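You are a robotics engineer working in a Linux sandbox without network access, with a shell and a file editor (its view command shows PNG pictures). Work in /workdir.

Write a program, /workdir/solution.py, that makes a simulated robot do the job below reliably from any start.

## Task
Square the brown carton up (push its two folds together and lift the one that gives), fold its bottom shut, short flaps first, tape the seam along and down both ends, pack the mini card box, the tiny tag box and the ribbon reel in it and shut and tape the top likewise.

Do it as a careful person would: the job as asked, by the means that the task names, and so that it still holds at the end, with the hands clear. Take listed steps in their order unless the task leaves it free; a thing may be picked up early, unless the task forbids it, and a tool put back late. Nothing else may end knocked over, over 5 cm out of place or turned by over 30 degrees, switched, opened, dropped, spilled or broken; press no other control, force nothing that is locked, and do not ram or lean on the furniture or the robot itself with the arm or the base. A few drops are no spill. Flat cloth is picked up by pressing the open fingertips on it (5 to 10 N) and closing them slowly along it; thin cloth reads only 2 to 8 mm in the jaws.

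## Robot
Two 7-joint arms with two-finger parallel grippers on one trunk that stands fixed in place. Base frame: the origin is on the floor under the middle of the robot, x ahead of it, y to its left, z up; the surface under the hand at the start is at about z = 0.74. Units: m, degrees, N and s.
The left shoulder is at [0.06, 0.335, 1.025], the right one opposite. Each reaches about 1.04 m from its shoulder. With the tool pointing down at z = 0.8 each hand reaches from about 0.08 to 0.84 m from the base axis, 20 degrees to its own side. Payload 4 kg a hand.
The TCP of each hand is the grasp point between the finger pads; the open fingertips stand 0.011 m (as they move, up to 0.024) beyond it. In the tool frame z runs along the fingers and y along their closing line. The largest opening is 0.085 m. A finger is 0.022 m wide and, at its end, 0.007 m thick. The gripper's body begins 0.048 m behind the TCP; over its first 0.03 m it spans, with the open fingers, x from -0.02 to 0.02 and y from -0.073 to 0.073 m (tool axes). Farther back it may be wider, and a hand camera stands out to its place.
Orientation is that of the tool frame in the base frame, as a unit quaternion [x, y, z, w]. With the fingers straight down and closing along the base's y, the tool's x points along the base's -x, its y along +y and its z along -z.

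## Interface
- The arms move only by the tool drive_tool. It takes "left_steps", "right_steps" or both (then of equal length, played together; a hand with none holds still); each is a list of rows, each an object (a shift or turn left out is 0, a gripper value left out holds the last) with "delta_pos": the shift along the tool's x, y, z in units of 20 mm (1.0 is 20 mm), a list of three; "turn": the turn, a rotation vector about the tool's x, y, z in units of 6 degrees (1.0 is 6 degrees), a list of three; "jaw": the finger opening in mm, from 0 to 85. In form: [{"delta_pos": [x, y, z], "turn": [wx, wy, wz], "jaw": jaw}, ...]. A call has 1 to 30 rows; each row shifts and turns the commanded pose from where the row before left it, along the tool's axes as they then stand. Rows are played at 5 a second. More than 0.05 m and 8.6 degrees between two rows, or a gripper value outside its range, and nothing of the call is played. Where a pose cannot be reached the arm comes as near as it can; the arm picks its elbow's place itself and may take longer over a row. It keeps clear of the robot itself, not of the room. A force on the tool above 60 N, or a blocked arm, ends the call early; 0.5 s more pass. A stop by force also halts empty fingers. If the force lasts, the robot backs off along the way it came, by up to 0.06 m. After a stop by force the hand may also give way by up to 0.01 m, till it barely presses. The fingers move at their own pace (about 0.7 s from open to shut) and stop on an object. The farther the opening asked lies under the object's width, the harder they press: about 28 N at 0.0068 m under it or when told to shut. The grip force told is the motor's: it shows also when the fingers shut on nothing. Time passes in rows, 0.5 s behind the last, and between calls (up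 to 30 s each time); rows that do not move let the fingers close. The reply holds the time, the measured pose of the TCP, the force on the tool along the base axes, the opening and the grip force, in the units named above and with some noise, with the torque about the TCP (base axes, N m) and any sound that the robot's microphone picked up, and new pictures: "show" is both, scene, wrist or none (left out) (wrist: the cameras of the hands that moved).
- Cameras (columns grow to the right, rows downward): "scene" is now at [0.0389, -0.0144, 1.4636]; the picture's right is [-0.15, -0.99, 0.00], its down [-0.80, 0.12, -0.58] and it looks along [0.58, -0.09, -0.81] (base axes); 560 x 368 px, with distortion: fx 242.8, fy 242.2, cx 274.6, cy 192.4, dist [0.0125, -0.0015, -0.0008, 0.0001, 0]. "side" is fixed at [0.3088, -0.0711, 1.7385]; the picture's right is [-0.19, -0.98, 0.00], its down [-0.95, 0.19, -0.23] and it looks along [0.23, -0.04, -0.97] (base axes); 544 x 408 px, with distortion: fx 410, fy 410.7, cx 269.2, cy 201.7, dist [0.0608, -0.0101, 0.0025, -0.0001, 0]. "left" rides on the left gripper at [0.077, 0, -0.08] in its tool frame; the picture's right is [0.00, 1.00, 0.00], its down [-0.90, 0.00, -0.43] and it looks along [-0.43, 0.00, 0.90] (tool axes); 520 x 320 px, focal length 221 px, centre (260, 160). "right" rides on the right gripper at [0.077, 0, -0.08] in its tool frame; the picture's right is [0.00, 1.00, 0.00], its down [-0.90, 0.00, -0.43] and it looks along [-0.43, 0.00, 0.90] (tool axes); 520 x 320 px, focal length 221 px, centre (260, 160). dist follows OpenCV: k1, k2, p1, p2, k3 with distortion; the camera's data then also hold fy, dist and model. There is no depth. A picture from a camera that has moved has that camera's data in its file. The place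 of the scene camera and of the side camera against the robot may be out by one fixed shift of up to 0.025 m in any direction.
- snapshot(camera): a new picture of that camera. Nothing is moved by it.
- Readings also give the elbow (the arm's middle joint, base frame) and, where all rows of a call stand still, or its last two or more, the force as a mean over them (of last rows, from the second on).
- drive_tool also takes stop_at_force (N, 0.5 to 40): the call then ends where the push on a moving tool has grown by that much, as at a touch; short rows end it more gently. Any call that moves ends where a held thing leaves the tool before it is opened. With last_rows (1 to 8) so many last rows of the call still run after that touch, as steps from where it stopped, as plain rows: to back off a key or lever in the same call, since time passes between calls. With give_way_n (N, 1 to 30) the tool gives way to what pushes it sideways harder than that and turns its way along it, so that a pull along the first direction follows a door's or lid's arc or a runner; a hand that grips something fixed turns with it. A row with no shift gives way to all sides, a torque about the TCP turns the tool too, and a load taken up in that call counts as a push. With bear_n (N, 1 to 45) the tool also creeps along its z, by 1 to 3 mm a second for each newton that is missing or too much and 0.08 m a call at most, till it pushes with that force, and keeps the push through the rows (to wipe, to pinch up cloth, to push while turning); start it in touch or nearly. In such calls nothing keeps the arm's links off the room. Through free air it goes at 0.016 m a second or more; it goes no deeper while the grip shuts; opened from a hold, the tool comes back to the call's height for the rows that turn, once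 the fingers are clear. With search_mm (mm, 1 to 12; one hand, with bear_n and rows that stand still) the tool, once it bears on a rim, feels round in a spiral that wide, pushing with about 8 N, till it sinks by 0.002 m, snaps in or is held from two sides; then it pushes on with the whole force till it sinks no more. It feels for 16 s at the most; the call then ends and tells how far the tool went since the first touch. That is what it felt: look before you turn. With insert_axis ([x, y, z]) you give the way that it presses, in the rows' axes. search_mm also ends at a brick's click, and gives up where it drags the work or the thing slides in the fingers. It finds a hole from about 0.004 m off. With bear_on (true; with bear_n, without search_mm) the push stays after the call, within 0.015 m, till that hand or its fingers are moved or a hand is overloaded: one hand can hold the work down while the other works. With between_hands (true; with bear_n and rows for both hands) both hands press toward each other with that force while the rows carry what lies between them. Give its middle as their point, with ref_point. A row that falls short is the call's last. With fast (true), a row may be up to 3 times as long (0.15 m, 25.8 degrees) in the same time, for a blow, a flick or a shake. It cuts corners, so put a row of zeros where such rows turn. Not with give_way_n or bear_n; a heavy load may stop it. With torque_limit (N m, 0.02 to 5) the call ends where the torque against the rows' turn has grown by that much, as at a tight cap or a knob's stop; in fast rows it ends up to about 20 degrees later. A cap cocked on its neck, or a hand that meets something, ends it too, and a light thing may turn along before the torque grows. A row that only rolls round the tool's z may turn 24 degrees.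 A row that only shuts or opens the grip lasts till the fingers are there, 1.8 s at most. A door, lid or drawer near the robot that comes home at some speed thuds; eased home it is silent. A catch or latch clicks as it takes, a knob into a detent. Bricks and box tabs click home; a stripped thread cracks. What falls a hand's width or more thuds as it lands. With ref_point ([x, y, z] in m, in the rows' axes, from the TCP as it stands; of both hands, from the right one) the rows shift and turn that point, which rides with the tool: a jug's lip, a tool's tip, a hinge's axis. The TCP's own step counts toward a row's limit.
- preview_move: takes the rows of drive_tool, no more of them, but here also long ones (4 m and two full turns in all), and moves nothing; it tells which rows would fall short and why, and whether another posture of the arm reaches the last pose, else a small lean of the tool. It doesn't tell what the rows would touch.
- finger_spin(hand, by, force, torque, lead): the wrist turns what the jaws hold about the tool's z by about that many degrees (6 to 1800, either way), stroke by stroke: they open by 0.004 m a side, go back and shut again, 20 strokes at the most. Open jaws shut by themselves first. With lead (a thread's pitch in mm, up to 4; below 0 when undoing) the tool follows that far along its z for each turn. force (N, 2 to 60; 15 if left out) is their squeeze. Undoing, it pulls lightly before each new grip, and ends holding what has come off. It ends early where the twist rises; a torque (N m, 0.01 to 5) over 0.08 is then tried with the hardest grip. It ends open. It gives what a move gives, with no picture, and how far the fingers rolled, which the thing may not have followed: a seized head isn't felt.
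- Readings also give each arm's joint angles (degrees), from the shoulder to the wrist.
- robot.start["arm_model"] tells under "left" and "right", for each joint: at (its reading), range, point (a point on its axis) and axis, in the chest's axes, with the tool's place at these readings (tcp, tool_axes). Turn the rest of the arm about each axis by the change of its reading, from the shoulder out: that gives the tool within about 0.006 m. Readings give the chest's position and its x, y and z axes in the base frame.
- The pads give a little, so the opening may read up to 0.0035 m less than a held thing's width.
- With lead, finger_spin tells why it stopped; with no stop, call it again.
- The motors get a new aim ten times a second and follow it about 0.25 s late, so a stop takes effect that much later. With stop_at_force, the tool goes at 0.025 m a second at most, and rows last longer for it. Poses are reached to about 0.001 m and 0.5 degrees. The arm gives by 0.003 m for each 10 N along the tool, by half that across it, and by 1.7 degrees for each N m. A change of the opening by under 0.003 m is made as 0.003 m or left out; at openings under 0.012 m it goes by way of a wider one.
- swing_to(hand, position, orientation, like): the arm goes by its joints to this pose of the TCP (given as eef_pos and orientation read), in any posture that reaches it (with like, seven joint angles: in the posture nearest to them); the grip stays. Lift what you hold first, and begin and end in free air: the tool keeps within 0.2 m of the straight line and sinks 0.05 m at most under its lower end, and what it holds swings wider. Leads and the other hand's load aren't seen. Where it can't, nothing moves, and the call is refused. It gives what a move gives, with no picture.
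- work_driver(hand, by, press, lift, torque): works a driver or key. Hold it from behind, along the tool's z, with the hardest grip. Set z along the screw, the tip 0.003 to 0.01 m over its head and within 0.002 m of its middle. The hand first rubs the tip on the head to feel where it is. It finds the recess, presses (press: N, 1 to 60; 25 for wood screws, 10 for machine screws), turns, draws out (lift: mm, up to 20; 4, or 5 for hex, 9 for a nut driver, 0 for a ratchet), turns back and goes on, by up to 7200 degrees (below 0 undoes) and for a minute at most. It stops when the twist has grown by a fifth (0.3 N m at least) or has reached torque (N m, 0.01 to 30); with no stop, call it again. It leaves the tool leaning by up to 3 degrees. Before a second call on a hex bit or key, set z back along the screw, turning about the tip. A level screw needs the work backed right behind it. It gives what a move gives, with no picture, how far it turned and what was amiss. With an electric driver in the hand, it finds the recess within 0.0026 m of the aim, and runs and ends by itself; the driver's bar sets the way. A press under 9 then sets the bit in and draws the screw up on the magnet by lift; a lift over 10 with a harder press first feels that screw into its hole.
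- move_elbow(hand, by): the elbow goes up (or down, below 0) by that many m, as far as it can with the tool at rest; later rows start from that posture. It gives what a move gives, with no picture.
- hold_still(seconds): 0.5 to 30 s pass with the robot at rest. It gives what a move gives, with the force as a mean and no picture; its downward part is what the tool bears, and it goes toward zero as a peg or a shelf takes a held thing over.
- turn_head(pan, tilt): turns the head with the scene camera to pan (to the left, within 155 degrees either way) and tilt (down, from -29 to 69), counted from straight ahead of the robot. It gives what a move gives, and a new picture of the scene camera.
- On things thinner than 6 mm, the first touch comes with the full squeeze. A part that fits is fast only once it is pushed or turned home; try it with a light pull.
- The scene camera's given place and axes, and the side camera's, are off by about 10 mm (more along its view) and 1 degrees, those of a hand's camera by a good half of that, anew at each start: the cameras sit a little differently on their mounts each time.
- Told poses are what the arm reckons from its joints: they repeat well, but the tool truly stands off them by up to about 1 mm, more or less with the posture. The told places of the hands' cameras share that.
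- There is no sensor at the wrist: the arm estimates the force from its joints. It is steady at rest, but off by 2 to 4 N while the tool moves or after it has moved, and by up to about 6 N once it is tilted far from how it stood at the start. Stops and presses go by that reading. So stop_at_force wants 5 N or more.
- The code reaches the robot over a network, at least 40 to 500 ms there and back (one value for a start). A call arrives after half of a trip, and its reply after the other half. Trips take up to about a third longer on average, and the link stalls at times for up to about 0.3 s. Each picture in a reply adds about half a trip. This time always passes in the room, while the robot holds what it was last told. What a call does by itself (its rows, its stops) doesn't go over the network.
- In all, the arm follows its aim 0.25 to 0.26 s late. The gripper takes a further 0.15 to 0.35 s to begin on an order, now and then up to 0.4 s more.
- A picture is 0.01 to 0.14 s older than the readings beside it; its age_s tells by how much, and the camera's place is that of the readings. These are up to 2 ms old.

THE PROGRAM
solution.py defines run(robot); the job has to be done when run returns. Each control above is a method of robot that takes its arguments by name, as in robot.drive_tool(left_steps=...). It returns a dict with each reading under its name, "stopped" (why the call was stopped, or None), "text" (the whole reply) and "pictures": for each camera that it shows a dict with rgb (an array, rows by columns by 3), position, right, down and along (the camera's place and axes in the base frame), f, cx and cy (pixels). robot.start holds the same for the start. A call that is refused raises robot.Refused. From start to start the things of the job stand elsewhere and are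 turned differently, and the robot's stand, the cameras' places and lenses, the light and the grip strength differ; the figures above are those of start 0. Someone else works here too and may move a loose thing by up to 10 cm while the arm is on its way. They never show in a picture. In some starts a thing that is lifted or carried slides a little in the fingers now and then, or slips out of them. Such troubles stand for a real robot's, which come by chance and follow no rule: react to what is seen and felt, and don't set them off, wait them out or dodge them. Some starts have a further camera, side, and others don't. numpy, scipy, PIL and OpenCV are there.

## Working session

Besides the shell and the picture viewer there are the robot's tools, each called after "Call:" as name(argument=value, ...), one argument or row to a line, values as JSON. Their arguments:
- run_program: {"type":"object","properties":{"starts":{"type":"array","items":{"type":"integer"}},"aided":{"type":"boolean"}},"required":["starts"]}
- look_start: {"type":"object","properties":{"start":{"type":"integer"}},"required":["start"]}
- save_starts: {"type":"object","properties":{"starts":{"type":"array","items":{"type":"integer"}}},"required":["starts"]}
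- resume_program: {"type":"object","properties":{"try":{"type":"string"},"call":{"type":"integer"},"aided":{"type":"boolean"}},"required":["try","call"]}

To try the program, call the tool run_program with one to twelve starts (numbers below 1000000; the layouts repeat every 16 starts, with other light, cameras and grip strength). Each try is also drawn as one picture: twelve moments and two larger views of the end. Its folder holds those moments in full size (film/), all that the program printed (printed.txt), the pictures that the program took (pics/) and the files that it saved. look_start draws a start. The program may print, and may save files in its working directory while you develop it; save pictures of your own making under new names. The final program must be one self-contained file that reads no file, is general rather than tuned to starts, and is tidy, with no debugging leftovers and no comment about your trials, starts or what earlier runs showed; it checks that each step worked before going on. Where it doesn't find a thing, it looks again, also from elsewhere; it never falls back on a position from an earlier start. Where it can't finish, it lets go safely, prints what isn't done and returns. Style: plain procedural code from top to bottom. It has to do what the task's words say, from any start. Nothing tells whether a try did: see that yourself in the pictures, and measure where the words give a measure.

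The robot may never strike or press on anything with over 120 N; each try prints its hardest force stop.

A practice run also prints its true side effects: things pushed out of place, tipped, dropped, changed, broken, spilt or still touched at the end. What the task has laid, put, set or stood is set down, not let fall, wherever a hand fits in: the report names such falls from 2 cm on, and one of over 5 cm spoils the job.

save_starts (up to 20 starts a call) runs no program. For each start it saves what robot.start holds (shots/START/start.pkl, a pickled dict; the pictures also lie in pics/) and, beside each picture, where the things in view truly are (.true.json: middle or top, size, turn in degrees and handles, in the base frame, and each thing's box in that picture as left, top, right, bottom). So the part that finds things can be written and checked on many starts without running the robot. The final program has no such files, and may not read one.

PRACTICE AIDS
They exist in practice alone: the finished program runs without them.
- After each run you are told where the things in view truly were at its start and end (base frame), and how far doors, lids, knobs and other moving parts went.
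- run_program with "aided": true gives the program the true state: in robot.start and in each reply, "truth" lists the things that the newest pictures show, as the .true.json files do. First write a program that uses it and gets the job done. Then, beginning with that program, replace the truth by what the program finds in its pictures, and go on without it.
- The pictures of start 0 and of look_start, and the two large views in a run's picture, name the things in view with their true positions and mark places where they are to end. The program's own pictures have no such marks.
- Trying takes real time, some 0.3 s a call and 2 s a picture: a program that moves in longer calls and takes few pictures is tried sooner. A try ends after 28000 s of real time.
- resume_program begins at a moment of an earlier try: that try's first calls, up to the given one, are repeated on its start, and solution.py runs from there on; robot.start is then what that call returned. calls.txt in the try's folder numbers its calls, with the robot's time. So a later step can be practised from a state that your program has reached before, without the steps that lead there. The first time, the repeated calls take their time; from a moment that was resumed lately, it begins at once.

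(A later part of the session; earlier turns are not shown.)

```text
truly, at the start (base frame, m): brown carton middle [0.522, -0.14, 0.742], turned -103.0 degrees; mini card box middle [0.583, 0.125, 0.756], turned -124.0 degrees; brown carton inside top [0.483, -0.132, 0.811], turned -103.0 degrees; tiny tag box middle [0.589, 0.014, 0.754], turned 173.0 degrees; ribbon reel middle [0.68, 0.147, 0.753], turned 22.0 degrees; brown carton back bottom flap middle [0.414, -0.254, 0.75], turned to 0.0 degrees (shut 90.0, open 0.0); brown carton back wall middle [0.492, -0.272, 0.75], turned to 178.0 degrees (shut 90.0, open 0.0); brown carton front bottom flap middle [0.444, -0.122, 0.742], turned to 0.0 degrees (shut 90.0, open 0.0); brown carton left bottom flap middle [0.454, -0.096, 0.748], turned to 0.0 degrees (shut 90.0, open 0.0); brown carton left wall middle [0.528, -0.113, 0.748], turned to 2.0 degrees (shut 90.0, open 0.0); brown carton back top flap middle [0.57, -0.29, 0.75], turned to 0.0 degrees (shut 90.0, open 0.0); brown carton left top flap middle [0.602, -0.13, 0.748], turned to 0.0 degrees (shut 90.0, open 0.0); brown carton front top flap middle [0.6, -0.158, 0.742], turned to 0.0 degrees (shut 90.0, open 0.0); red tape gun middle [0.511, -0.479, 0.769], turned 0.0 degrees
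truly, at the end (base frame, m): brown carton middle [0.42, -0.215, 0.854], turned -84.0 degrees; mini card box middle [0.583, 0.125, 0.756], turned -124.0 degrees; brown carton inside top [0.489, -0.208, 0.894], turned -84.0 degrees; tiny tag box middle [0.589, 0.014, 0.754], turned 173.0 degrees; ribbon reel middle [0.68, 0.147, 0.753], turned 22.0 degrees; brown carton left bottom flap middle [0.48, -0.114, 0.93], turned to -0.0 degrees (shut 90.0, open 0.0); brown carton front bottom flap middle [0.421, -0.215, 0.934], turned to 0.1 degrees (shut 90.0, open 0.0); brown carton back bottom flap middle [0.559, -0.207, 0.934], turned to 0.0 degrees (shut 90.0, open 0.0); brown carton left wall middle [0.48, -0.115, 0.854], turned to 87.5 degrees (shut 90.0, open 0.0); brown carton right bottom flap middle [0.499, -0.307, 0.93], turned to 0.0 degrees (shut 90.0, open 0.0); brown carton back wall middle [0.559, -0.207, 0.854], turned to 92.5 degrees (shut 90.0, open 0.0); brown carton left top flap middle [0.48, -0.114, 0.778], turned to -0.0 degrees (shut 90.0, open 0.0); brown carton right wall middle [0.499, -0.307, 0.854], turned to 87.5 degrees (shut 90.0, open 0.0); brown carton front top flap middle [0.421, -0.215, 0.774], turned to 0.2 degrees (shut 90.0, open 0.0); brown carton back top flap middle [0.559, -0.207, 0.774], turned to -0.0 degrees (shut 90.0, open 0.0); red tape gun middle [0.511, -0.479, 0.769], turned 0.0 degrees
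truly, parts that move: brown carton back bottom flap turns from 90 (shut) to 0 (open) degrees: 0 at the start, 0 to 0 on the way, 0 at the end; brown carton back wall turns from 90 (shut) to 0 (open) degrees: 178 at the start, 45 to 178 on the way, 92.5 at the end; brown carton front bottom flap turns from 90 (shut) to 0 (open) degrees: 0 at the start, 0 to 0.1 on the way, 0.1 at the end; brown carton left bottom flap turns from 90 (shut) to 0 (open) degrees: 0 at the start, 0 to 0 on the way, -0 at the end; brown carton left wall turns from 90 (shut) to 0 (open) degrees: 2 at the start, 2 to 135 on the way, 87.5 at the end; brown carton back top flap turns from 90 (shut) to 0 (open) degrees: 0 at the start, 0 to 0 on the way, -0 at the end; brown carton left top flap turns from 90 (shut) to 0 (open) degrees: 0 at the start, 0 to 0 on the way, -0 at the end; brown carton front top flap turns from 90 (shut) to 0 (open) degrees: 0 at the start, 0 to 0.2 on the way, 0.2 at the end
ERROR Traceback (most recent call last):
  File "solution.py", line 1939, in run
    try: _run(robot)
         ~~~~^^^^^^^
  File "solution.py", line 1784, in run
    job()
    ~~~^^
  File "solution.py", line 1757, in square_carton
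    persist(stand_up, lambda box: box["stand"] == "inverted")
    ~~~~~~~^^^^^^^^^^^^^^^^^^^^^^^^^^^^^^^^^^^^^^^^^^^^^^^^^^
  File "solution.py", line 1934, in persist
    print('>> == #%d t%.0f' % (state['calls'], state['readings']['time']), step.__name__, *details); save_state(); _persist(step, done, *details)
                                                                                                                   ~~~~~~~~^^^^^^^^^^^^^^^^^^^^^^
  File "solution.py", line 1745, in persist
    if done(state["box"]) or done(find_box(step(state["box"], *details))):
                                  ~~~~~~~~^^^^^^^^^^^^^^^^^^^^^^^^^^^^^^
  File "solution.py", line 1902, in find_box
    print('>> #%d t%.0f box' % (state['calls'], state['readings']['time']), b['stand'][:3], b['centre'][:2].round(3), 'y%.0f a%.0f' % (b['yaw'], b['angle']), np.round(b.get('flaps', ())).astype(int), 'TAPED' * b['taped'], ''.join(n[0] for n in b['contents']), 's%.2f' % SUP[-1], '(s0 %.2f)' % SUP[n] if SUP[n] < .23 else '',
                                                                                                                                                                                                        ~~~~~~~~^~~~~~~~~~~~
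TypeError: can't multiply sequence by non-int of type 'numpy.bool'

start 7: the program ran to its end; ended at 324 s after 84 calls; force stops 0; side effects: none; picture: runs/049_start7/film.png
truly, at the start (base frame, m): brown carton middle [0.41, -0.111, 0.742], turned -85.0 degrees; mini card box middle [0.454, 0.067, 0.756], turned 16.0 degrees; brown carton inside top [0.371, -0.114, 0.811], turned -85.0 degrees; tiny tag box middle [0.328, 0.102, 0.754], turned 166.0 degrees; ribbon reel middle [0.526, 0.162, 0.753], turned -142.0 degrees; brown carton back top flap middle [0.503, -0.237, 0.75], turned to 0.0 degrees (shut 90.0, open 0.0); brown carton back wall middle [0.423, -0.245, 0.75], turned to 178.0 degrees (shut 90.0, open 0.0); red tape gun middle [0.411, -0.478, 0.769], turned -19.0 degrees; brown carton back bottom flap middle [0.344, -0.252, 0.75], turned to 0.0 degrees (shut 90.0, open 0.0); brown carton front top flap middle [0.49, -0.103, 0.742], turned to 0.0 degrees (shut 90.0, open 0.0); brown carton left top flap middle [0.484, -0.076, 0.748], turned to 0.0 degrees (shut 90.0, open 0.0); carton leaflet middle [0.699, -0.041, 0.873], turned -94.0 degrees; brown carton left wall middle [0.408, -0.083, 0.748], turned to 2.0 degrees (shut 90.0, open 0.0); brown carton front bottom flap middle [0.331, -0.118, 0.742], turned to 0.0 degrees (shut 90.0, open 0.0); brown carton left bottom flap middle [0.332, -0.09, 0.748], turned to 0.0 degrees (shut 90.0, open 0.0)
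truly, at the end (base frame, m): brown carton middle [0.385, -0.129, 0.854], turned -84.0 degrees; mini card box middle [0.454, 0.067, 0.756], turned 16.0 degrees; brown carton inside top [0.454, -0.122, 0.894], turned -84.0 degrees; tiny tag box middle [0.328, 0.102, 0.754], turned 166.0 degrees; ribbon reel middle [0.526, 0.162, 0.753], turned -142.0 degrees; brown carton left bottom flap middle [0.445, -0.027, 0.93], turned to -0.0 degrees (shut 90.0, open 0.0); brown carton front bottom flap middle [0.385, -0.129, 0.934], turned to 0.1 degrees (shut 90.0, open 0.0); brown carton back bottom flap middle [0.523, -0.117, 0.934], turned to 0.0 degrees (shut 90.0, open 0.0); brown carton left wall middle [0.445, -0.027, 0.854], turned to 89.3 degrees (shut 90.0, open 0.0); brown carton right bottom flap middle [0.464, -0.219, 0.93], turned to 0.0 degrees (shut 90.0, open 0.0); brown carton back wall middle [0.523, -0.117, 0.854], turned to 90.7 degrees (shut 90.0, open 0.0); brown carton left top flap middle [0.445, -0.027, 0.778], turned to -0.0 degrees (shut 90.0, open 0.0); brown carton right wall middle [0.464, -0.219, 0.854], turned to 89.3 degrees (shut 90.0, open 0.0); red tape gun middle [0.411, -0.478, 0.769], turned -19.0 degrees; brown carton front top flap middle [0.386, -0.129, 0.774], turned to 0.6 degrees (shut 90.0, open 0.0); brown carton back top flap middle [0.523, -0.117, 0.774], turned to 0.1 degrees (shut 90.0, open 0.0)
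truly, parts that move: brown carton back top flap turns from 90 (shut) to 0 (open) degrees: 0 at the start, 0 to 0.1 on the way, 0.1 at the end; brown carton back wall turns from 90 (shut) to 0 (open) degrees: 178 at the start, 45 to 178 on the way, 90.7 at the end; brown carton back bottom flap turns from 90 (shut) to 0 (open) degrees: 0 at the start, 0 to 0 on the way, 0 at the end; brown carton front top flap turns from 90 (shut) to 0 (open) degrees: 0 at the start, 0 to 0.6 on the way, 0.6 at the end; brown carton left top flap turns from 90 (shut) to 0 (open) degrees: 0 at the start, 0 to 0 on the way, -0 at the end; brown carton left wall turns from 90 (shut) to 0 (open) degrees: 2 at the start, 2 to 135 on the way, 89.3 at the end; brown carton front bottom flap turns from 90 (shut) to 0 (open) degrees: 0 at the start, 0 to 0.1 on the way, 0.1 at the end; brown carton left bottom flap turns from 90 (shut) to 0 (open) degrees: 0 at the start, 0 to 0 on the way, -0 at the end
ERROR Traceback (most recent call last):
  File "solution.py", line 1939, in run
    try: _run(robot)
         ~~~~^^^^^^^
  File "solution.py", line 1784, in run
    job()
    ~~~^^
  File "solution.py", line 1757, in square_carton
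    persist(stand_up, lambda box: box["stand"] == "inverted")
    ~~~~~~~^^^^^^^^^^^^^^^^^^^^^^^^^^^^^^^^^^^^^^^^^^^^^^^^^^
  File "solution.py", line 1934, in persist
    print('>> == #%d t%.0f' % (state['calls'], state['readings']['time']), step.__name__, *details); save_state(); _persist(step, done, *details)
                                                                                                                   ~~~~~~~~^^^^^^^^^^^^^^^^^^^^^^
  File "solution.py", line 1745, in persist
    if done(state["box"]) or done(find_box(step(state["box"], *details))):
                                  ~~~~~~~~^^^^^^^^^^^^^^^^^^^^^^^^^^^^^^
  File "solution.py", line 1902, in find_box
    print('>> #%d t%.0f box' % (state['calls'], state['readings']['time']), b['stand'][:3], b['centre'][:2].round(3), 'y%.0f a%.0f' % (b['yaw'], b['angle']), np.round(b.get('flaps', ())).astype(int), 'TAPED' * b['taped'], ''.join(n[0] for n in b['contents']), 's%.2f' % SUP[-1], '(s0 %.2f)' % SUP[n] if SUP[n] < .23 else '',
                                                                                                                                                                                                        ~~~~~~~~^~~~~~~~~~~~
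TypeError: can't multiply sequence by non-int of type 'numpy.bool'

start 10: the program ran to its end; ended at 355 s after 98 calls; force stops 0; side effects: none; picture: runs/049_start10/film.png
truly, at the start (base frame, m): brown carton middle [0.35, -0.141, 0.742], turned -105.0 degrees; mini card box middle [0.457, 0.054, 0.756], turned 99.0 degrees; brown carton inside top [0.311, -0.131, 0.811], turned -105.0 degrees; tiny tag box middle [0.327, 0.035, 0.754], turned 113.0 degrees; ribbon reel middle [0.627, 0.103, 0.753], turned 5.0 degrees; carton leaflet middle [0.702, -0.2, 0.873], turned -85.0 degrees; brown carton back top flap middle [0.393, -0.291, 0.75], turned to 0.0 degrees (shut 90.0, open 0.0); brown carton front top flap middle [0.427, -0.161, 0.742], turned to 0.0 degrees (shut 90.0, open 0.0); brown carton left top flap middle [0.43, -0.133, 0.748], turned to 0.0 degrees (shut 90.0, open 0.0); red tape gun middle [0.402, -0.506, 0.769], turned 13.0 degrees; brown carton back wall middle [0.316, -0.271, 0.75], turned to 178.0 degrees (shut 90.0, open 0.0); brown carton left wall middle [0.357, -0.114, 0.748], turned to 2.0 degrees (shut 90.0, open 0.0); brown carton left bottom flap middle [0.283, -0.095, 0.748], turned to 0.0 degrees (shut 90.0, open 0.0); brown carton back bottom flap middle [0.238, -0.251, 0.75], turned to 0.0 degrees (shut 90.0, open 0.0); brown carton front bottom flap middle [0.272, -0.121, 0.742], turned to 0.0 degrees (shut 90.0, open 0.0)
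truly, at the end (base frame, m): brown carton middle [0.358, -0.143, 0.854], turned -85.0 degrees; mini card box middle [0.457, 0.054, 0.756], turned 99.0 degrees; brown carton inside top [0.427, -0.137, 0.894], turned -85.0 degrees; tiny tag box middle [0.327, 0.035, 0.754], turned 113.0 degrees; ribbon reel middle [0.627, 0.103, 0.753], turned 5.0 degrees; brown carton left bottom flap middle [0.419, -0.041, 0.93], turned to -0.0 degrees (shut 90.0, open 0.0); brown carton front bottom flap middle [0.358, -0.143, 0.934], turned to 0.1 degrees (shut 90.0, open 0.0); brown carton back bottom flap middle [0.496, -0.132, 0.934], turned to 0.0 degrees (shut 90.0, open 0.0); brown carton left wall middle [0.419, -0.041, 0.854], turned to 89.6 degrees (shut 90.0, open 0.0); brown carton right bottom flap middle [0.435, -0.234, 0.93], turned to 0.0 degrees (shut 90.0, open 0.0); brown carton back wall middle [0.496, -0.132, 0.854], turned to 90.4 degrees (shut 90.0, open 0.0); brown carton left top flap middle [0.419, -0.041, 0.778], turned to -0.0 degrees (shut 90.0, open 0.0); brown carton right wall middle [0.435, -0.234, 0.854], turned to 89.6 degrees (shut 90.0, open 0.0); red tape gun middle [0.402, -0.506, 0.769], turned 13.0 degrees; brown carton front top flap middle [0.358, -0.143, 0.774], turned to 0.7 degrees (shut 90.0, open 0.0); brown carton back top flap middle [0.496, -0.132, 0.774], turned to -0.2 degrees (shut 90.0, open 0.0)
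truly, parts that move: brown carton back top flap turns from 90 (shut) to 0 (open) degrees: 0 at the start, -0.2 to 0 on the way, -0.2 at the end; brown carton front top flap turns from 90 (shut) to 0 (open) degrees: 0 at the start, 0 to 0.7 on the way, 0.7 at the end; brown carton left top flap turns from 90 (shut) to 0 (open) degrees: 0 at the start, 0 to 0 on the way, -0 at the end; brown carton back wall turns from 90 (shut) to 0 (open) degrees: 178 at the start, 45 to 178 on the way, 90.4 at the end; brown carton left wall turns from 90 (shut) to 0 (open) degrees: 2 at the start, 2 to 135 on the way, 89.6 at the end; brown carton left bottom flap turns from 90 (shut) to 0 (open) degrees: 0 at the start, 0 to 0 on the way, -0 at the end; brown carton back bottom flap turns from 90 (shut) to 0 (open) degrees: 0 at the start, 0 to 0 on the way, 0 at the end; brown carton front bottom flap turns from 90 (shut) to 0 (open) degrees: 0 at the start, 0 to 0.1 on the way, 0.1 at the end
ERROR Traceback (most recent call last):
  File "solution.py", line 1939, in run
    try: _run(robot)
         ~~~~^^^^^^^
  File "solution.py", line 1784, in run
    job()
    ~~~^^
  File "solution.py", line 1757, in square_carton
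    persist(stand_up, lambda box: box["stand"] == "inverted")
    ~~~~~~~^^^^^^^^^^^^^^^^^^^^^^^^^^^^^^^^^^^^^^^^^^^^^^^^^^
  File "solution.py", line 1934, in persist
    print('>> == #%d t%.0f' % (state['calls'], state['readings']['time']), step.__name__, *details); save_state(); _persist(step, done, *details)
                                                                                                                   ~~~~~~~~^^^^^^^^^^^^^^^^^^^^^^
  File "solution.py", line 1745, in persist
    if done(state["box"]) or done(find_box(step(state["box"], *details))):
                                  ~~~~~~~~^^^^^^^^^^^^^^^^^^^^^^^^^^^^^^
  File "solution.py", line 1902, in find_box
    print('>> #%d t%.0f box' % (state['calls'], state['readings']['time']), b['stand'][:3], b['centre'][:2].round(3), 'y%.0f a%.0f' % (b['yaw'], b['angle']), np.round(b.get('flaps', ())).astype(int), 'TAPED' * b['taped'], ''.join(n[0] for n in b['contents']), 's%.2f' % SUP[-1], '(s0 %.2f)' % SUP[n] if SUP[n] < .23 else '',
                                                                                                                                                                                                        ~~~~~~~~^~~~~~~~~~~~
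TypeError: can't multiply sequence by non-int of type 'numpy.bool'

start 11: the program ran to its end; ended at 373 s after 105 calls; force stops 0; side effects: none; picture: runs/049_start11/film.png
truly, at the start (base frame, m): brown carton middle [0.502, -0.164, 0.742], turned -100.0 degrees; mini card box middle [0.521, 0.003, 0.756], turned -85.0 degrees; brown carton inside top [0.463, -0.157, 0.811], turned -100.0 degrees; tiny tag box middle [0.622, 0.082, 0.754], turned -178.0 degrees; ribbon reel middle [0.635, -0.028, 0.753], turned 131.0 degrees; brown carton back top flap middle [0.557, -0.311, 0.75], turned to 0.0 degrees (shut 90.0, open 0.0); brown carton back wall middle [0.478, -0.296, 0.75], turned to 178.0 degrees (shut 90.0, open 0.0); brown carton back bottom flap middle [0.4, -0.282, 0.75], turned to 0.0 degrees (shut 90.0, open 0.0); brown carton front top flap middle [0.581, -0.178, 0.742], turned to 0.0 degrees (shut 90.0, open 0.0); red tape gun middle [0.571, -0.515, 0.769], turned -5.0 degrees; brown carton left top flap middle [0.582, -0.15, 0.748], turned to 0.0 degrees (shut 90.0, open 0.0); brown carton left wall middle [0.507, -0.136, 0.748], turned to 2.0 degrees (shut 90.0, open 0.0); brown carton front bottom flap middle [0.424, -0.149, 0.742], turned to 0.0 degrees (shut 90.0, open 0.0); brown carton left bottom flap middle [0.432, -0.123, 0.748], turned to 0.0 degrees (shut 90.0, open 0.0); carton leaflet middle [0.83, -0.191, 0.873], turned -83.0 degrees
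truly, at the end (base frame, m): brown carton middle [0.419, -0.215, 0.854], turned -85.0 degrees; mini card box middle [0.521, 0.003, 0.756], turned -85.0 degrees; brown carton inside top [0.488, -0.208, 0.894], turned -85.0 degrees; tiny tag box middle [0.622, 0.082, 0.754], turned -178.0 degrees; ribbon reel middle [0.635, -0.028, 0.753], turned 131.0 degrees; brown carton left bottom flap middle [0.479, -0.114, 0.93], turned to -0.0 degrees (shut 90.0, open 0.0); brown carton front bottom flap middle [0.419, -0.215, 0.934], turned to 0.1 degrees (shut 90.0, open 0.0); brown carton back bottom flap middle [0.558, -0.205, 0.934], turned to 0.0 degrees (shut 90.0, open 0.0); brown carton left wall middle [0.479, -0.114, 0.854], turned to 88.3 degrees (shut 90.0, open 0.0); brown carton right bottom flap middle [0.497, -0.306, 0.93], turned to 0.0 degrees (shut 90.0, open 0.0); brown carton back wall middle [0.558, -0.205, 0.854], turned to 91.7 degrees (shut 90.0, open 0.0); brown carton left top flap middle [0.479, -0.114, 0.778], turned to -0.0 degrees (shut 90.0, open 0.0); brown carton right wall middle [0.498, -0.306, 0.854], turned to 88.3 degrees (shut 90.0, open 0.0); brown carton front top flap middle [0.419, -0.215, 0.774], turned to 0.4 degrees (shut 90.0, open 0.0); brown carton back top flap middle [0.558, -0.205, 0.774], turned to 0.1 degrees (shut 90.0, open 0.0); brown carton right top flap middle [0.497, -0.306, 0.778], turned to 0.0 degrees (shut 90.0, open 0.0)
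truly, parts that move: brown carton back top flap turns from 90 (shut) to 0 (open) degrees: 0 at the start, 0 to 0.1 on the way, 0.1 at the end; brown carton back wall turns from 90 (shut) to 0 (open) degrees: 178 at the start, 45 to 178 on the way, 91.7 at the end; brown carton back bottom flap turns from 90 (shut) to 0 (open) degrees: 0 at the start, 0 to 0 on the way, 0 at the end; brown carton front top flap turns from 90 (shut) to 0 (open) degrees: 0 at the start, 0 to 0.4 on the way, 0.4 at the end; brown carton left top flap turns from 90 (shut) to 0 (open) degrees: 0 at the start, 0 to 0 on the way, -0 at the end; brown carton left wall turns from 90 (shut) to 0 (open) degrees: 2 at the start, 2 to 135 on the way, 88.3 at the end; brown carton front bottom flap turns from 90 (shut) to 0 (open) degrees: 0 at the start, 0 to 0.1 on the way, 0.1 at the end; brown carton left bottom flap turns from 90 (shut) to 0 (open) degrees: 0 at the start, 0 to 0 on the way, -0 at the end
ERROR Traceback (most recent call last):
  File "solution.py", line 1939, in run
    try: _run(robot)
         ~~~~^^^^^^^
  File "solution.py", line 1784, in run
    job()
    ~~~^^
  File "solution.py", line 1757, in square_carton
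    persist(stand_up, lambda box: box["stand"] == "inverted")
    ~~~~~~~^^^^^^^^^^^^^^^^^^^^^^^^^^^^^^^^^^^^^^^^^^^^^^^^^^
  File "solution.py", line 1934, in persist
    print('>> == #%d t%.0f' % (state['calls'], state['readings']['time']), step.__name__, *details); save_state(); _persist(step, done, *details)
                                                                                                                   ~~~~~~~~^^^^^^^^^^^^^^^^^^^^^^
  File "solution.py", line 1745, in persist
    if done(state["box"]) or done(find_box(step(state["box"], *details))):
                                  ~~~~~~~~^^^^^^^^^^^^^^^^^^^^^^^^^^^^^^
  File "solution.py", line 1902, in find_box
    print('>> #%d t%.0f box' % (state['calls'], state['readings']['time']), b['stand'][:3], b['centre'][:2].round(3), 'y%.0f a%.0f' % (b['yaw'], b['angle']), np.round(b.get('flaps', ())).astype(int), 'TAPED' * b['taped'], ''.join(n[0] for n in b['contents']), 's%.2f' % SUP[-1], '(s0 %.2f)' % SUP[n] if SUP[n] < .23 else '',
                                                                                                                                                                                                        ~~~~~~~~^~~~~~~~~~~~
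TypeError: can't multiply sequence by non-int of type 'numpy.bool'

start 12: the program ran to its end; ended at 394 s after 110 calls; force stops 0; side effects: none; picture: runs/049_start12/film.png
truly, at the start (base frame, m): brown carton middle [0.467, -0.086, 0.742], turned -20.0 degrees; mini card box middle [0.54, 0.098, 0.756], turned 113.0 degrees; brown carton inside top [0.453, -0.124, 0.811], turned -20.0 degrees; tiny tag box middle [0.347, 0.106, 0.754], turned 89.0 degrees; ribbon reel middle [0.652, 0.126, 0.753], turned 51.0 degrees; brown carton back bottom flap middle [0.565, -0.208, 0.75], turned to 0.0 degrees (shut 90.0, open 0.0); brown carton front bottom flap middle [0.439, -0.162, 0.742], turned to 0.0 degrees (shut 90.0, open 0.0); brown carton left bottom flap middle [0.414, -0.148, 0.748], turned to 0.0 degrees (shut 90.0, open 0.0); brown carton back wall middle [0.593, -0.133, 0.75], turned to 178.0 degrees (shut 90.0, open 0.0); brown carton left wall middle [0.441, -0.077, 0.748], turned to 2.0 degrees (shut 90.0, open 0.0); red tape gun middle [0.557, -0.462, 0.769], turned -17.0 degrees; brown carton left top flap middle [0.467, -0.005, 0.748], turned to 0.0 degrees (shut 90.0, open 0.0); brown carton back top flap middle [0.621, -0.058, 0.75], turned to 0.0 degrees (shut 90.0, open 0.0); brown carton front top flap middle [0.494, -0.011, 0.742], turned to 0.0 degrees (shut 90.0, open 0.0)
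truly, at the end (base frame, m): brown carton middle [0.419, -0.213, 0.854], turned -83.0 degrees; mini card box middle [0.547, 0.101, 0.756], turned 123.0 degrees; brown carton inside top [0.488, -0.205, 0.894], turned -83.0 degrees; tiny tag box middle [0.347, 0.106, 0.754], turned 89.0 degrees; ribbon reel middle [0.652, 0.126, 0.753], turned 51.0 degrees; brown carton left bottom flap middle [0.478, -0.115, 0.93], turned to -0.0 degrees (shut 90.0, open 0.0); brown carton front bottom flap middle [0.42, -0.213, 0.934], turned to 0.1 degrees (shut 90.0, open 0.0); brown carton back bottom flap middle [0.558, -0.21, 0.934], turned to 0.0 degrees (shut 90.0, open 0.0); brown carton left wall middle [0.478, -0.115, 0.854], turned to 84.6 degrees (shut 90.0, open 0.0); brown carton right bottom flap middle [0.5, -0.308, 0.93], turned to 0.0 degrees (shut 90.0, open 0.0); brown carton back wall middle [0.558, -0.21, 0.854], turned to 95.4 degrees (shut 90.0, open 0.0); brown carton left top flap middle [0.478, -0.115, 0.778], turned to -0.0 degrees (shut 90.0, open 0.0); brown carton right wall middle [0.5, -0.308, 0.854], turned to 84.6 degrees (shut 90.0, open 0.0); brown carton front top flap middle [0.42, -0.213, 0.774], turned to 1.2 degrees (shut 90.0, open 0.0); brown carton back top flap middle [0.558, -0.21, 0.774], turned to 0.2 degrees (shut 90.0, open 0.0); brown carton right top flap middle [0.499, -0.308, 0.778], turned to 0.0 degrees (shut 90.0, open 0.0)
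truly, parts that move: brown carton back bottom flap turns from 90 (shut) to 0 (open) degrees: 0 at the start, 0 to 0 on the way, 0 at the end; brown carton front bottom flap turns from 90 (shut) to 0 (open) degrees: 0 at the start, 0 to 0.1 on the way, 0.1 at the end; brown carton left bottom flap turns from 90 (shut) to 0 (open) degrees: 0 at the start, 0 to 0 on the way, -0 at the end; brown carton back wall turns from 90 (shut) to 0 (open) degrees: 178 at the start, 45 to 178 on the way, 95.4 at the end; brown carton left wall turns from 90 (shut) to 0 (open) degrees: 2 at the start, 2 to 135 on the way, 84.6 at the end; brown carton left top flap turns from 90 (shut) to 0 (open) degrees: 0 at the start, 0 to 0 on the way, -0 at the end; brown carton back top flap turns from 90 (shut) to 0 (open) degrees: 0 at the start, 0 to 0.2 on the way, 0.2 at the end; brown carton front top flap turns from 90 (shut) to 0 (open) degrees: 0 at the start, 0 to 1.2 on the way, 1.2 at the end
ERROR Traceback (most recent call last):
  File "solution.py", line 1939, in run
    try: _run(robot)
         ~~~~^^^^^^^
  File "solution.py", line 1784, in run
    job()
    ~~~^^
  File "solution.py", line 1757, in square_carton
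    persist(stand_up, lambda box: box["stand"] == "inverted")
    ~~~~~~~^^^^^^^^^^^^^^^^^^^^^^^^^^^^^^^^^^^^^^^^^^^^^^^^^^
  File "solution.py", line 1934, in persist
    print('>> == #%d t%.0f' % (state['calls'], state['readings']['time']), step.__name__, *details); save_state(); _persist(step, done, *details)
                                                                                                                   ~~~~~~~~^^^^^^^^^^^^^^^^^^^^^^
  File "solution.py", line 1745, in persist
    if done(state["box"]) or done(find_box(step(state["box"], *details))):
                                  ~~~~~~~~^^^^^^^^^^^^^^^^^^^^^^^^^^^^^^
  File "solution.py", line 1902, in find_box
    print('>> #%d t%.0f box' % (state['calls'], state['readings']['time']), b['stand'][:3], b['centre'][:2].round(3), 'y%.0f a%.0f' % (b['yaw'], b['angle']), np.round(b.get('flaps', ())).astype(int), 'TAPED' * b['taped'], ''.join(n[0] for n in b['contents']), 's%.2f' % SUP[-1], '(s0 %.2f)' % SUP[n] if SUP[n] < .23 else '',
                                                                                                                                                                                                        ~~~~~~~~^~~~~~~~~~~~
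TypeError: can't multiply sequence by non-int of type 'numpy.bool'

start 15: the program ran to its end; ended at 372 s after 104 calls; force stops 0; side effects: none; picture: runs/049_start15/film.png
truly, at the start (base frame, m): brown carton middle [0.502, -0.161, 0.742], turned -112.0 degrees; mini card box middle [0.484, 0.086, 0.756], turned 90.0 degrees; brown carton inside top [0.465, -0.146, 0.811], turned -112.0 degrees; tiny tag box middle [0.373, 0.076, 0.754], turned -65.0 degrees; ribbon reel middle [0.676, 0.113, 0.753], turned 144.0 degrees; brown carton back wall middle [0.45, -0.286, 0.75], turned to 178.0 degrees (shut 90.0, open 0.0); brown carton back top flap middle [0.524, -0.316, 0.75], turned to 0.0 degrees (shut 90.0, open 0.0); brown carton back bottom flap middle [0.376, -0.255, 0.75], turned to 0.0 degrees (shut 90.0, open 0.0); brown carton left wall middle [0.512, -0.135, 0.748], turned to 2.0 degrees (shut 90.0, open 0.0); brown carton front top flap middle [0.576, -0.191, 0.742], turned to 0.0 degrees (shut 90.0, open 0.0); brown carton left top flap middle [0.583, -0.164, 0.748], turned to 0.0 degrees (shut 90.0, open 0.0); brown carton front bottom flap middle [0.428, -0.13, 0.742], turned to 0.0 degrees (shut 90.0, open 0.0); brown carton left bottom flap middle [0.442, -0.106, 0.748], turned to 0.0 degrees (shut 90.0, open 0.0); red tape gun middle [0.485, -0.491, 0.769], turned -8.0 degrees; carton leaflet middle [0.865, -0.207, 0.873], turned -73.0 degrees
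truly, at the end (base frame, m): brown carton middle [0.419, -0.216, 0.854], turned -85.0 degrees; mini card box middle [0.484, 0.086, 0.756], turned 90.0 degrees; brown carton inside top [0.488, -0.21, 0.894], turned -85.0 degrees; tiny tag box middle [0.373, 0.076, 0.754], turned -65.0 degrees; ribbon reel middle [0.676, 0.113, 0.753], turned 144.0 degrees; brown carton left bottom flap middle [0.479, -0.115, 0.93], turned to -0.0 degrees (shut 90.0, open 0.0); brown carton front bottom flap middle [0.419, -0.216, 0.934], turned to 0.1 degrees (shut 90.0, open 0.0); brown carton back bottom flap middle [0.557, -0.206, 0.934], turned to 0.0 degrees (shut 90.0, open 0.0); brown carton left wall middle [0.479, -0.115, 0.854], turned to 88.8 degrees (shut 90.0, open 0.0); brown carton right bottom flap middle [0.497, -0.308, 0.93], turned to 0.0 degrees (shut 90.0, open 0.0); brown carton back wall middle [0.557, -0.206, 0.854], turned to 91.2 degrees (shut 90.0, open 0.0); brown carton left top flap middle [0.479, -0.115, 0.778], turned to -0.0 degrees (shut 90.0, open 0.0); brown carton right wall middle [0.497, -0.308, 0.854], turned to 88.8 degrees (shut 90.0, open 0.0); brown carton front top flap middle [0.419, -0.216, 0.774], turned to 0.3 degrees (shut 90.0, open 0.0); brown carton back top flap middle [0.557, -0.206, 0.774], turned to 0.0 degrees (shut 90.0, open 0.0); red tape gun middle [0.485, -0.491, 0.769], turned -8.0 degrees
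truly, parts that move: brown carton back wall turns from 90 (shut) to 0 (open) degrees: 178 at the start, 45 to 178 on the way, 91.2 at the end; brown carton back top flap turns from 90 (shut) to 0 (open) degrees: 0 at the start, 0 to 0 on the way, 0 at the end; brown carton back bottom flap turns from 90 (shut) to 0 (open) degrees: 0 at the start, 0 to 0 on the way, 0 at the end; brown carton left wall turns from 90 (shut) to 0 (open) degrees: 2 at the start, 2 to 135 on the way, 88.8 at the end; brown carton front top flap turns from 90 (shut) to 0 (open) degrees: 0 at the start, 0 to 0.3 on the way, 0.3 at the end; brown carton left top flap turns from 90 (shut) to 0 (open) degrees: 0 at the start, 0 to 0 on the way, -0 at the end; brown carton front bottom flap turns from 90 (shut) to 0 (open) degrees: 0 at the start, 0 to 0.1 on the way, 0.1 at the end; brown carton left bottom flap turns from 90 (shut) to 0 (open) degrees: 0 at the start, 0 to 0 on the way, -0 at the end
ERROR Traceback (most recent call last):
  File "solution.py", line 1939, in run
    try: _run(robot)
         ~~~~^^^^^^^
  File "solution.py", line 1784, in run
    job()
    ~~~^^
  File "solution.py", line 1757, in square_carton
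    persist(stand_up, lambda box: box["stand"] == "inverted")
    ~~~~~~~^^^^^^^^^^^^^^^^^^^^^^^^^^^^^^^^^^^^^^^^^^^^^^^^^^
  File "solution.py", line 1934, in persist
    print('>> == #%d t%.0f' % (state['calls'], state['readings']['time']), step.__name__, *details); save_state(); _persist(step, done, *details)
                                                                                                                   ~~~~~~~~^^^^^^^^^^^^^^^^^^^^^^
  File "solution.py", line 1745, in persist
    if done(state["box"]) or done(find_box(step(state["box"], *details))):
                                  ~~~~~~~~^^^^^^^^^^^^^^^^^^^^^^^^^^^^^^
  File "solution.py", line 1902, in find_box
    print('>> #%d t%.0f box' % (state['calls'], state['readings']['time']), b['stand'][:3], b['centre'][:2].round(3), 'y%.0f a%.0f' % (b['yaw'], b['angle']), np.round(b.get('flaps', ())).astype(int), 'TAPED' * b['taped'], ''.join(n[0] for n in b['contents']), 's%.2f' % SUP[-1], '(s0 %.2f)' % SUP[n] if SUP[n] < .23 else '',
                                                                                                                                                                                                        ~~~~~~~~^~~~~~~~~~~~
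TypeError: can't multiply sequence by non-int of type 'numpy.bool'
```

```bash
cd /workdir; ls; wc -l p1_move.py p2a.py p2b.py p3_job.py devlog.py; cat mk.sh; cat devlog.py
```

```text
box.py
clr.py
dd.py
devarm.py
devlog.py
devstage.py
devtruth.py
dry.py
dv.py
e1.py
e2.py
e3.py
e4.py
e5.py
e6.py
e7.py
flap.py
flip.py
gun0.py
gun1.py
k1.py
k10.py
k11.py
k2.py
k3.py
k4.py
k5.py
k6.py
k7.py
k8.py
k9.py
kin.py
lg.sh
lib0.py
m2.py
mk.sh
mk_all.sh
mock.py
mont.py
off.py
old
p1_move.py
p2_stub.py
p2a.py
p2b.py
p3_job.py
pics
probe.py
runs
shots
solution.py
sq.py
st.py
start0
summ.py
t1.py
t10.py
t11.py
t12.py
t13.py
t14.py
t2.py
t3.py
t4.py
t5.py
t6.py
t7.py
t8.py
t9.py
tape.py
tape4.py
tmp
v1.py
v2.py
v3.py
v4.py
vdev.py
vt.py
  417 p1_move.py
  383 p2a.py
  287 p2b.py
  708 p3_job.py
  146 devlog.py
 1941 total
#!/bin/bash
# usage: mk.sh file...  -> concatenates into solution.py
cat "$@" > /workdir/solution.py


# ================= dev: logging
import sys, pickle, time, traceback
np.set_printoptions(precision=4, suppress=True, linewidth=200)
_log = open('log.txt', 'w'); TRUTH = {}; DUMP = []
_print = print
def print(*a):
    if not str(a[0]).startswith(('>>', ' #')): _print(*a); a = ('>> !!! #%d' % state.get('calls', 0), *a)
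    _log.write(' '.join(str(x) for x in a) + '\n'); _log.flush()
def _where():
    f = sys._getframe(2); names = []
    while f:
        if f.f_code.co_name in globals() and f.f_code.co_name not in ('go', 'move', 'move_both', 'run', '_run', 'shut_and_tape', 'note', 'persist', 'approach', 'square_carton', 'pack_things', 'fold_flaps', 'tape_seam', 'square'): names.append('%s:%d' % (f.f_code.co_name, f.f_lineno))
        f = f.f_back
    return '.'.join(n.split(':')[0] for n in names[:0:-1]) + '.' + (names[0] if names else '')
_note = note
def note(reply):
    for t in reply.get('truth') or []: TRUTH[t['name']] = t
    state['calls'] = state.get('calls', 0) + 1
    return _note(reply)
_go = go
def go(ways, **kw):
    try: return _go(ways, **kw)
    finally:
        r = state['readings']
        for h, w in ways.items():
            p, R = measured(h)
            print(' #%d t%.0f' % (state['calls'], r['time']), _where(), h[0], p.round(3), 'e', ((p - w[-1][0]) * 1000).round().astype(int), '%.1f' % angle_between(R, w[-1][1]), 'F', reading(h, 'force').round().astype(int), 'T', reading(h, 'ft_torque').round(1), 'g%.1f' % gap(h), 'q', reading(h, 'joint angles').round().astype(int))
        if r['stopped']: print('>> STOPPED', r['stopped'])
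        for l in r['text'].split('\n'):
            if 'short' in l or 'sound' in l or 'heard' in l: print(' # TEXT', l[:300])
_swing = swing
def swing(hand, pose, posture):
    _swing(hand, pose, posture); print(' #%d swing' % state['calls'], _where(), hand, posture.round(), reading(hand, 'joint angles').round())
def dump(tag, pics, **extra):
    with open('dump.pkl', 'ab') as f:
        pickle.dump({'tag': tag, 'call': state['calls'], 'pics': {c: {**{k: v for k, v in p.items() if k != 'rgb'}, 'png': cv2.imencode('.png', np.asarray(p['rgb']))[1].tobytes()} for c, p in pics.items()},
        'truth': dict(TRUTH), 'hands': {h: (*measured(h), gap(h)) for h in HANDS}, 'joints': {h: reading(h, 'joint angles') for h in HANDS}, 'where': _where(), **extra}, f)
PICS = {}
def snapshot(camera):
    r = state['robot'].snapshot(camera=camera); state['calls'] += 1
    for t in r.get('truth') or []: TRUTH[t['name']] = t; SEEN.append(t)
    PICS[camera] = r['pictures'][camera]; return PICS[camera]
SEEN = []
def flush(tag, **extra):
    dump(tag, dict(PICS), **extra); PICS.clear()
def save_state(): pickle.dump({k: v for k, v in state.items() if k not in ('robot', 'readings')}, open('state_%d.pkl' % state['calls'], 'wb'))
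def true_box(box):
    c = dict(TRUTH['brown carton']); i = TRUTH['brown carton inside']
    if box.get('stand', 'lying') == 'lying' and abs(i['top'][2] - .811) < .002:
        c.update(yaw=i['yaw'], centre=vec(*i['top']) + .04 * heading(i['yaw'] + 90) - .069 * UP)
    X = heading(c['yaw']); Y = np.cross(UP, X)
    d = vec(*TRUTH['brown carton inside']['top']) - c['centre']
    roll = wrapped(np.degrees(np.arctan2(d @ UP, d @ Y) - np.arctan2(0.069, -0.04)))
    for t in SEEN[-60:]:
        if t['name'][13:] in ('left wall', 'right wall'): state['th'] = t['now']
        if t['name'][13:] == 'back wall': state['th'] = 180 - t['now']
    th = state.get('th', 2)
    centre = c['centre'] + yawed(c['yaw']) @ about((1, 0, 0), roll) @ vec(0.0675 * cos(th), 0, 0.00175 + 0.0675 * sin(th))
    stand = 'lying' if abs(roll) < 45 else 'inverted' if -135 < roll < 0 else 'upright' if 0 < roll < 135 else 'back'
    yaw = c['yaw'] if stand == 'lying' else box['yaw'] + wrapped(c['yaw'] - box['yaw'], 180)
    return {**box, 'stand': stand, 'centre': at_height(centre, 0), 'yaw': yaw, 'angle': 180 - th if stand == 'upright' else th, 'z': centre[2], 'roll': roll}
def true_flaps():
    return ' '.join('%s=%.0f' % (''.join(w[0] for w in n.split()[2:4]), t['now']) for n, t in sorted(TRUTH.items()) if 'flap' in n and abs(t['now']) > 1.5)
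def true_thing(n):
    t = TRUTH[n]; return {'centre': at_height(t['centre'], 0), 'yaw': t['yaw']}
def true_held():
    from scipy.optimize import least_squares
    g = TRUTH['red tape gun']; p, R = measured('right')
    c = vec(*g['centre']); hd = vec(*g['handles'][0]); R0 = R @ (yawed(180) @ DOWN).T
    def res(x):
        G = R0 @ Rotation.from_rotvec(x).as_matrix()
        return np.r_[(G @ vec(-0.0928, -0.017, 0) - (hd - c)) / 0.0005, (np.degrees(np.arccos(G[2, 2])) - g['tilt']) / 0.4, x[0] / 0.03, x[2] / 0.03,
            wrapped(np.degrees(np.arctan2(G[1, 0], G[0, 0])) - g['yaw']) / 0.4 * np.hypot(G[0, 0], G[1, 0])]
    s = least_squares(res, np.zeros(3)); G = R0 @ Rotation.from_rotvec(s.x).as_matrix()
    return {'droop': np.degrees(s.x[1]), 'tcp': G.T @ (p - c) - GUN_ROLLER, 'tool': G.T @ R, 'rot': np.degrees(s.x), 'roller': c + G @ GUN_ROLLER}
def things_line():
    return ' | '.join('%s %s y%.0f t%.0f' % (n.split()[1], TRUTH[n]['centre'], TRUTH[n]['yaw'], TRUTH[n].get('tilt', 0)) for n in (*ITEMS, 'red tape gun') if n in TRUTH)
def mm(v): return (np.asarray(v)[:2] * 1000).round().astype(int)
def safe(f):
    try: return f()
    except Exception as e: return '?' if TRUTH else ''
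SUP = []
_support = support
def support(*a): SUP.append(_support(*a)); return SUP[-1]
_views_round = views_round
def views_round(c):
    global snapshot
    real = snapshot
    def shoot(cam): p = real(cam); flush('calib'); return p
    snapshot = shoot
    try: return _views_round(c)
    finally: snapshot = real
_calibrate = calibrate
def calibrate(rough, scenes, views, of):
    flat = _calibrate(rough, scenes, views, of); flush('survey')
    print('>> calib m%.2f' % rough['match'], flat['centre'][:2].round(3), 'y%.1f' % flat['yaw'], 'sup', np.array([_support(carton_shape(flat), [v]) for v in scenes + views]).round(2), 'pads', np.array([_support(pads_shape(0), of[h]) for h in HANDS]).round(2),
          safe(lambda: ('e', mm(flat['centre'] - true_box(flat)['centre']))))
    return flat
_find_box = find_box
def find_box(expected):
    n = len(SUP)
    try: b = _find_box(expected)
    except Trouble: flush('box', expect=expected, stay=False); print('>> box lost', np.round(SUP[n:], 2)); raise
    t = safe(lambda: true_box(b)); flush('box', expect=expected, found=b, true=t, stay=False)
    print('>> #%d t%.0f box' % (state['calls'], state['readings']['time']), b['stand'][:3], b['centre'][:2].round(3), 'y%.0f a%.0f' % (b['yaw'], b['angle']), np.round(b.get('flaps', ())).astype(int), 'TAPED' * b['taped'], ''.join(n[0] for n in b['contents']), 's%.2f' % SUP[-1], '(s0 %.2f)' % SUP[n] if SUP[n] < .23 else '',
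          'd', mm(b['centre'] - expected['centre']), '%.0f' % (b['yaw'] - expected['yaw']), safe(lambda: '| e %s %.0f %.0f %s %s' % (mm(b['centre'] - t['centre']), b['yaw'] - t['yaw'], b['angle'] - t['angle'], t['stand'] if t['stand'] != b['stand'] else '', true_flaps())))
    return b
_glance = glance; _evidence = evidence
def glance(box, *hands):
    global evidence
    E = []
    def evidence(*a): E.append(_evidence(*a)); return E[-1]
    b = None
    try: b = _glance(box, *hands); return b
    finally:
        evidence = _evidence; flush('glance', expect=box, found=b)
        print('>> glance', _where().split('.')[0], 'here %.0f/%d there %.0f/%d' % (*E[1], *E[0]), 'MOVED' if b is None else 'd %s %.1f' % (mm(b['centre'] - box['centre']), b['yaw'] - box['yaw']), safe(lambda: 'e %s' % mm(b['centre'] - true_box(b)['centre'])))
_locate_thing = locate_thing
def locate_thing(name, views):
    t = _locate_thing(name, views); tn = 'red tape gun' if name == GUN else name
    if PICS: flush('gun' if name == GUN else 'item', name=name, found=t)
    print('>> #%d' % state['calls'], name, 's%.2f' % SUP[-1], t and 'm%.2f %s y%.0f' % (t['match'], t['centre'][:2].round(3), t['yaw']), safe(lambda: 'e %s %.0f' % (mm(t['centre'] - true_thing(tn)['centre']), wrapped(t['yaw'] - TRUTH[tn]['yaw'], 180) * (name != REEL))))
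    return t
_look_again = look_again
def look_again(thing, hand):
    try: _look_again(thing, hand)
    finally: flush('again', thing=thing); print('>> again s%.2f' % SUP[-1])
_gun_in_hand = gun_in_hand
def gun_in_hand():
    h = _gun_in_hand(); t = safe(true_held); flush('held', found=h, true=t); p, R = measured('right')
    print('>> #%d held s%.2f' % (state['calls'], SUP[-1]), h and '%s %.0f' % ((h['grip'] * 1000).round(), h['slant']), safe(lambda: 'e %s' % (1000 * (p - R @ h['tool'].T @ (h['grip'] - GUN_ROLLER) - t['roller'])).round()))
    return h
_push_at = push_at
def push_at(*a): f = _push_at(*a); print('>> press %.1f' % f); return f
_persist = persist
def persist(step, done, *details):
    print('>> == #%d t%.0f' % (state['calls'], state['readings']['time']), step.__name__, *details); save_state(); _persist(step, done, *details)
_run = run
def run(robot):
    for t in robot.start.get('truth') or []: TRUTH[t['name']] = t
    t0 = time.time()
    try: _run(robot)
    except Exception: print('ERROR', traceback.format_exc())
    print('>> END real %.0f s' % (time.time() - t0), safe(things_line), safe(true_flaps))
```

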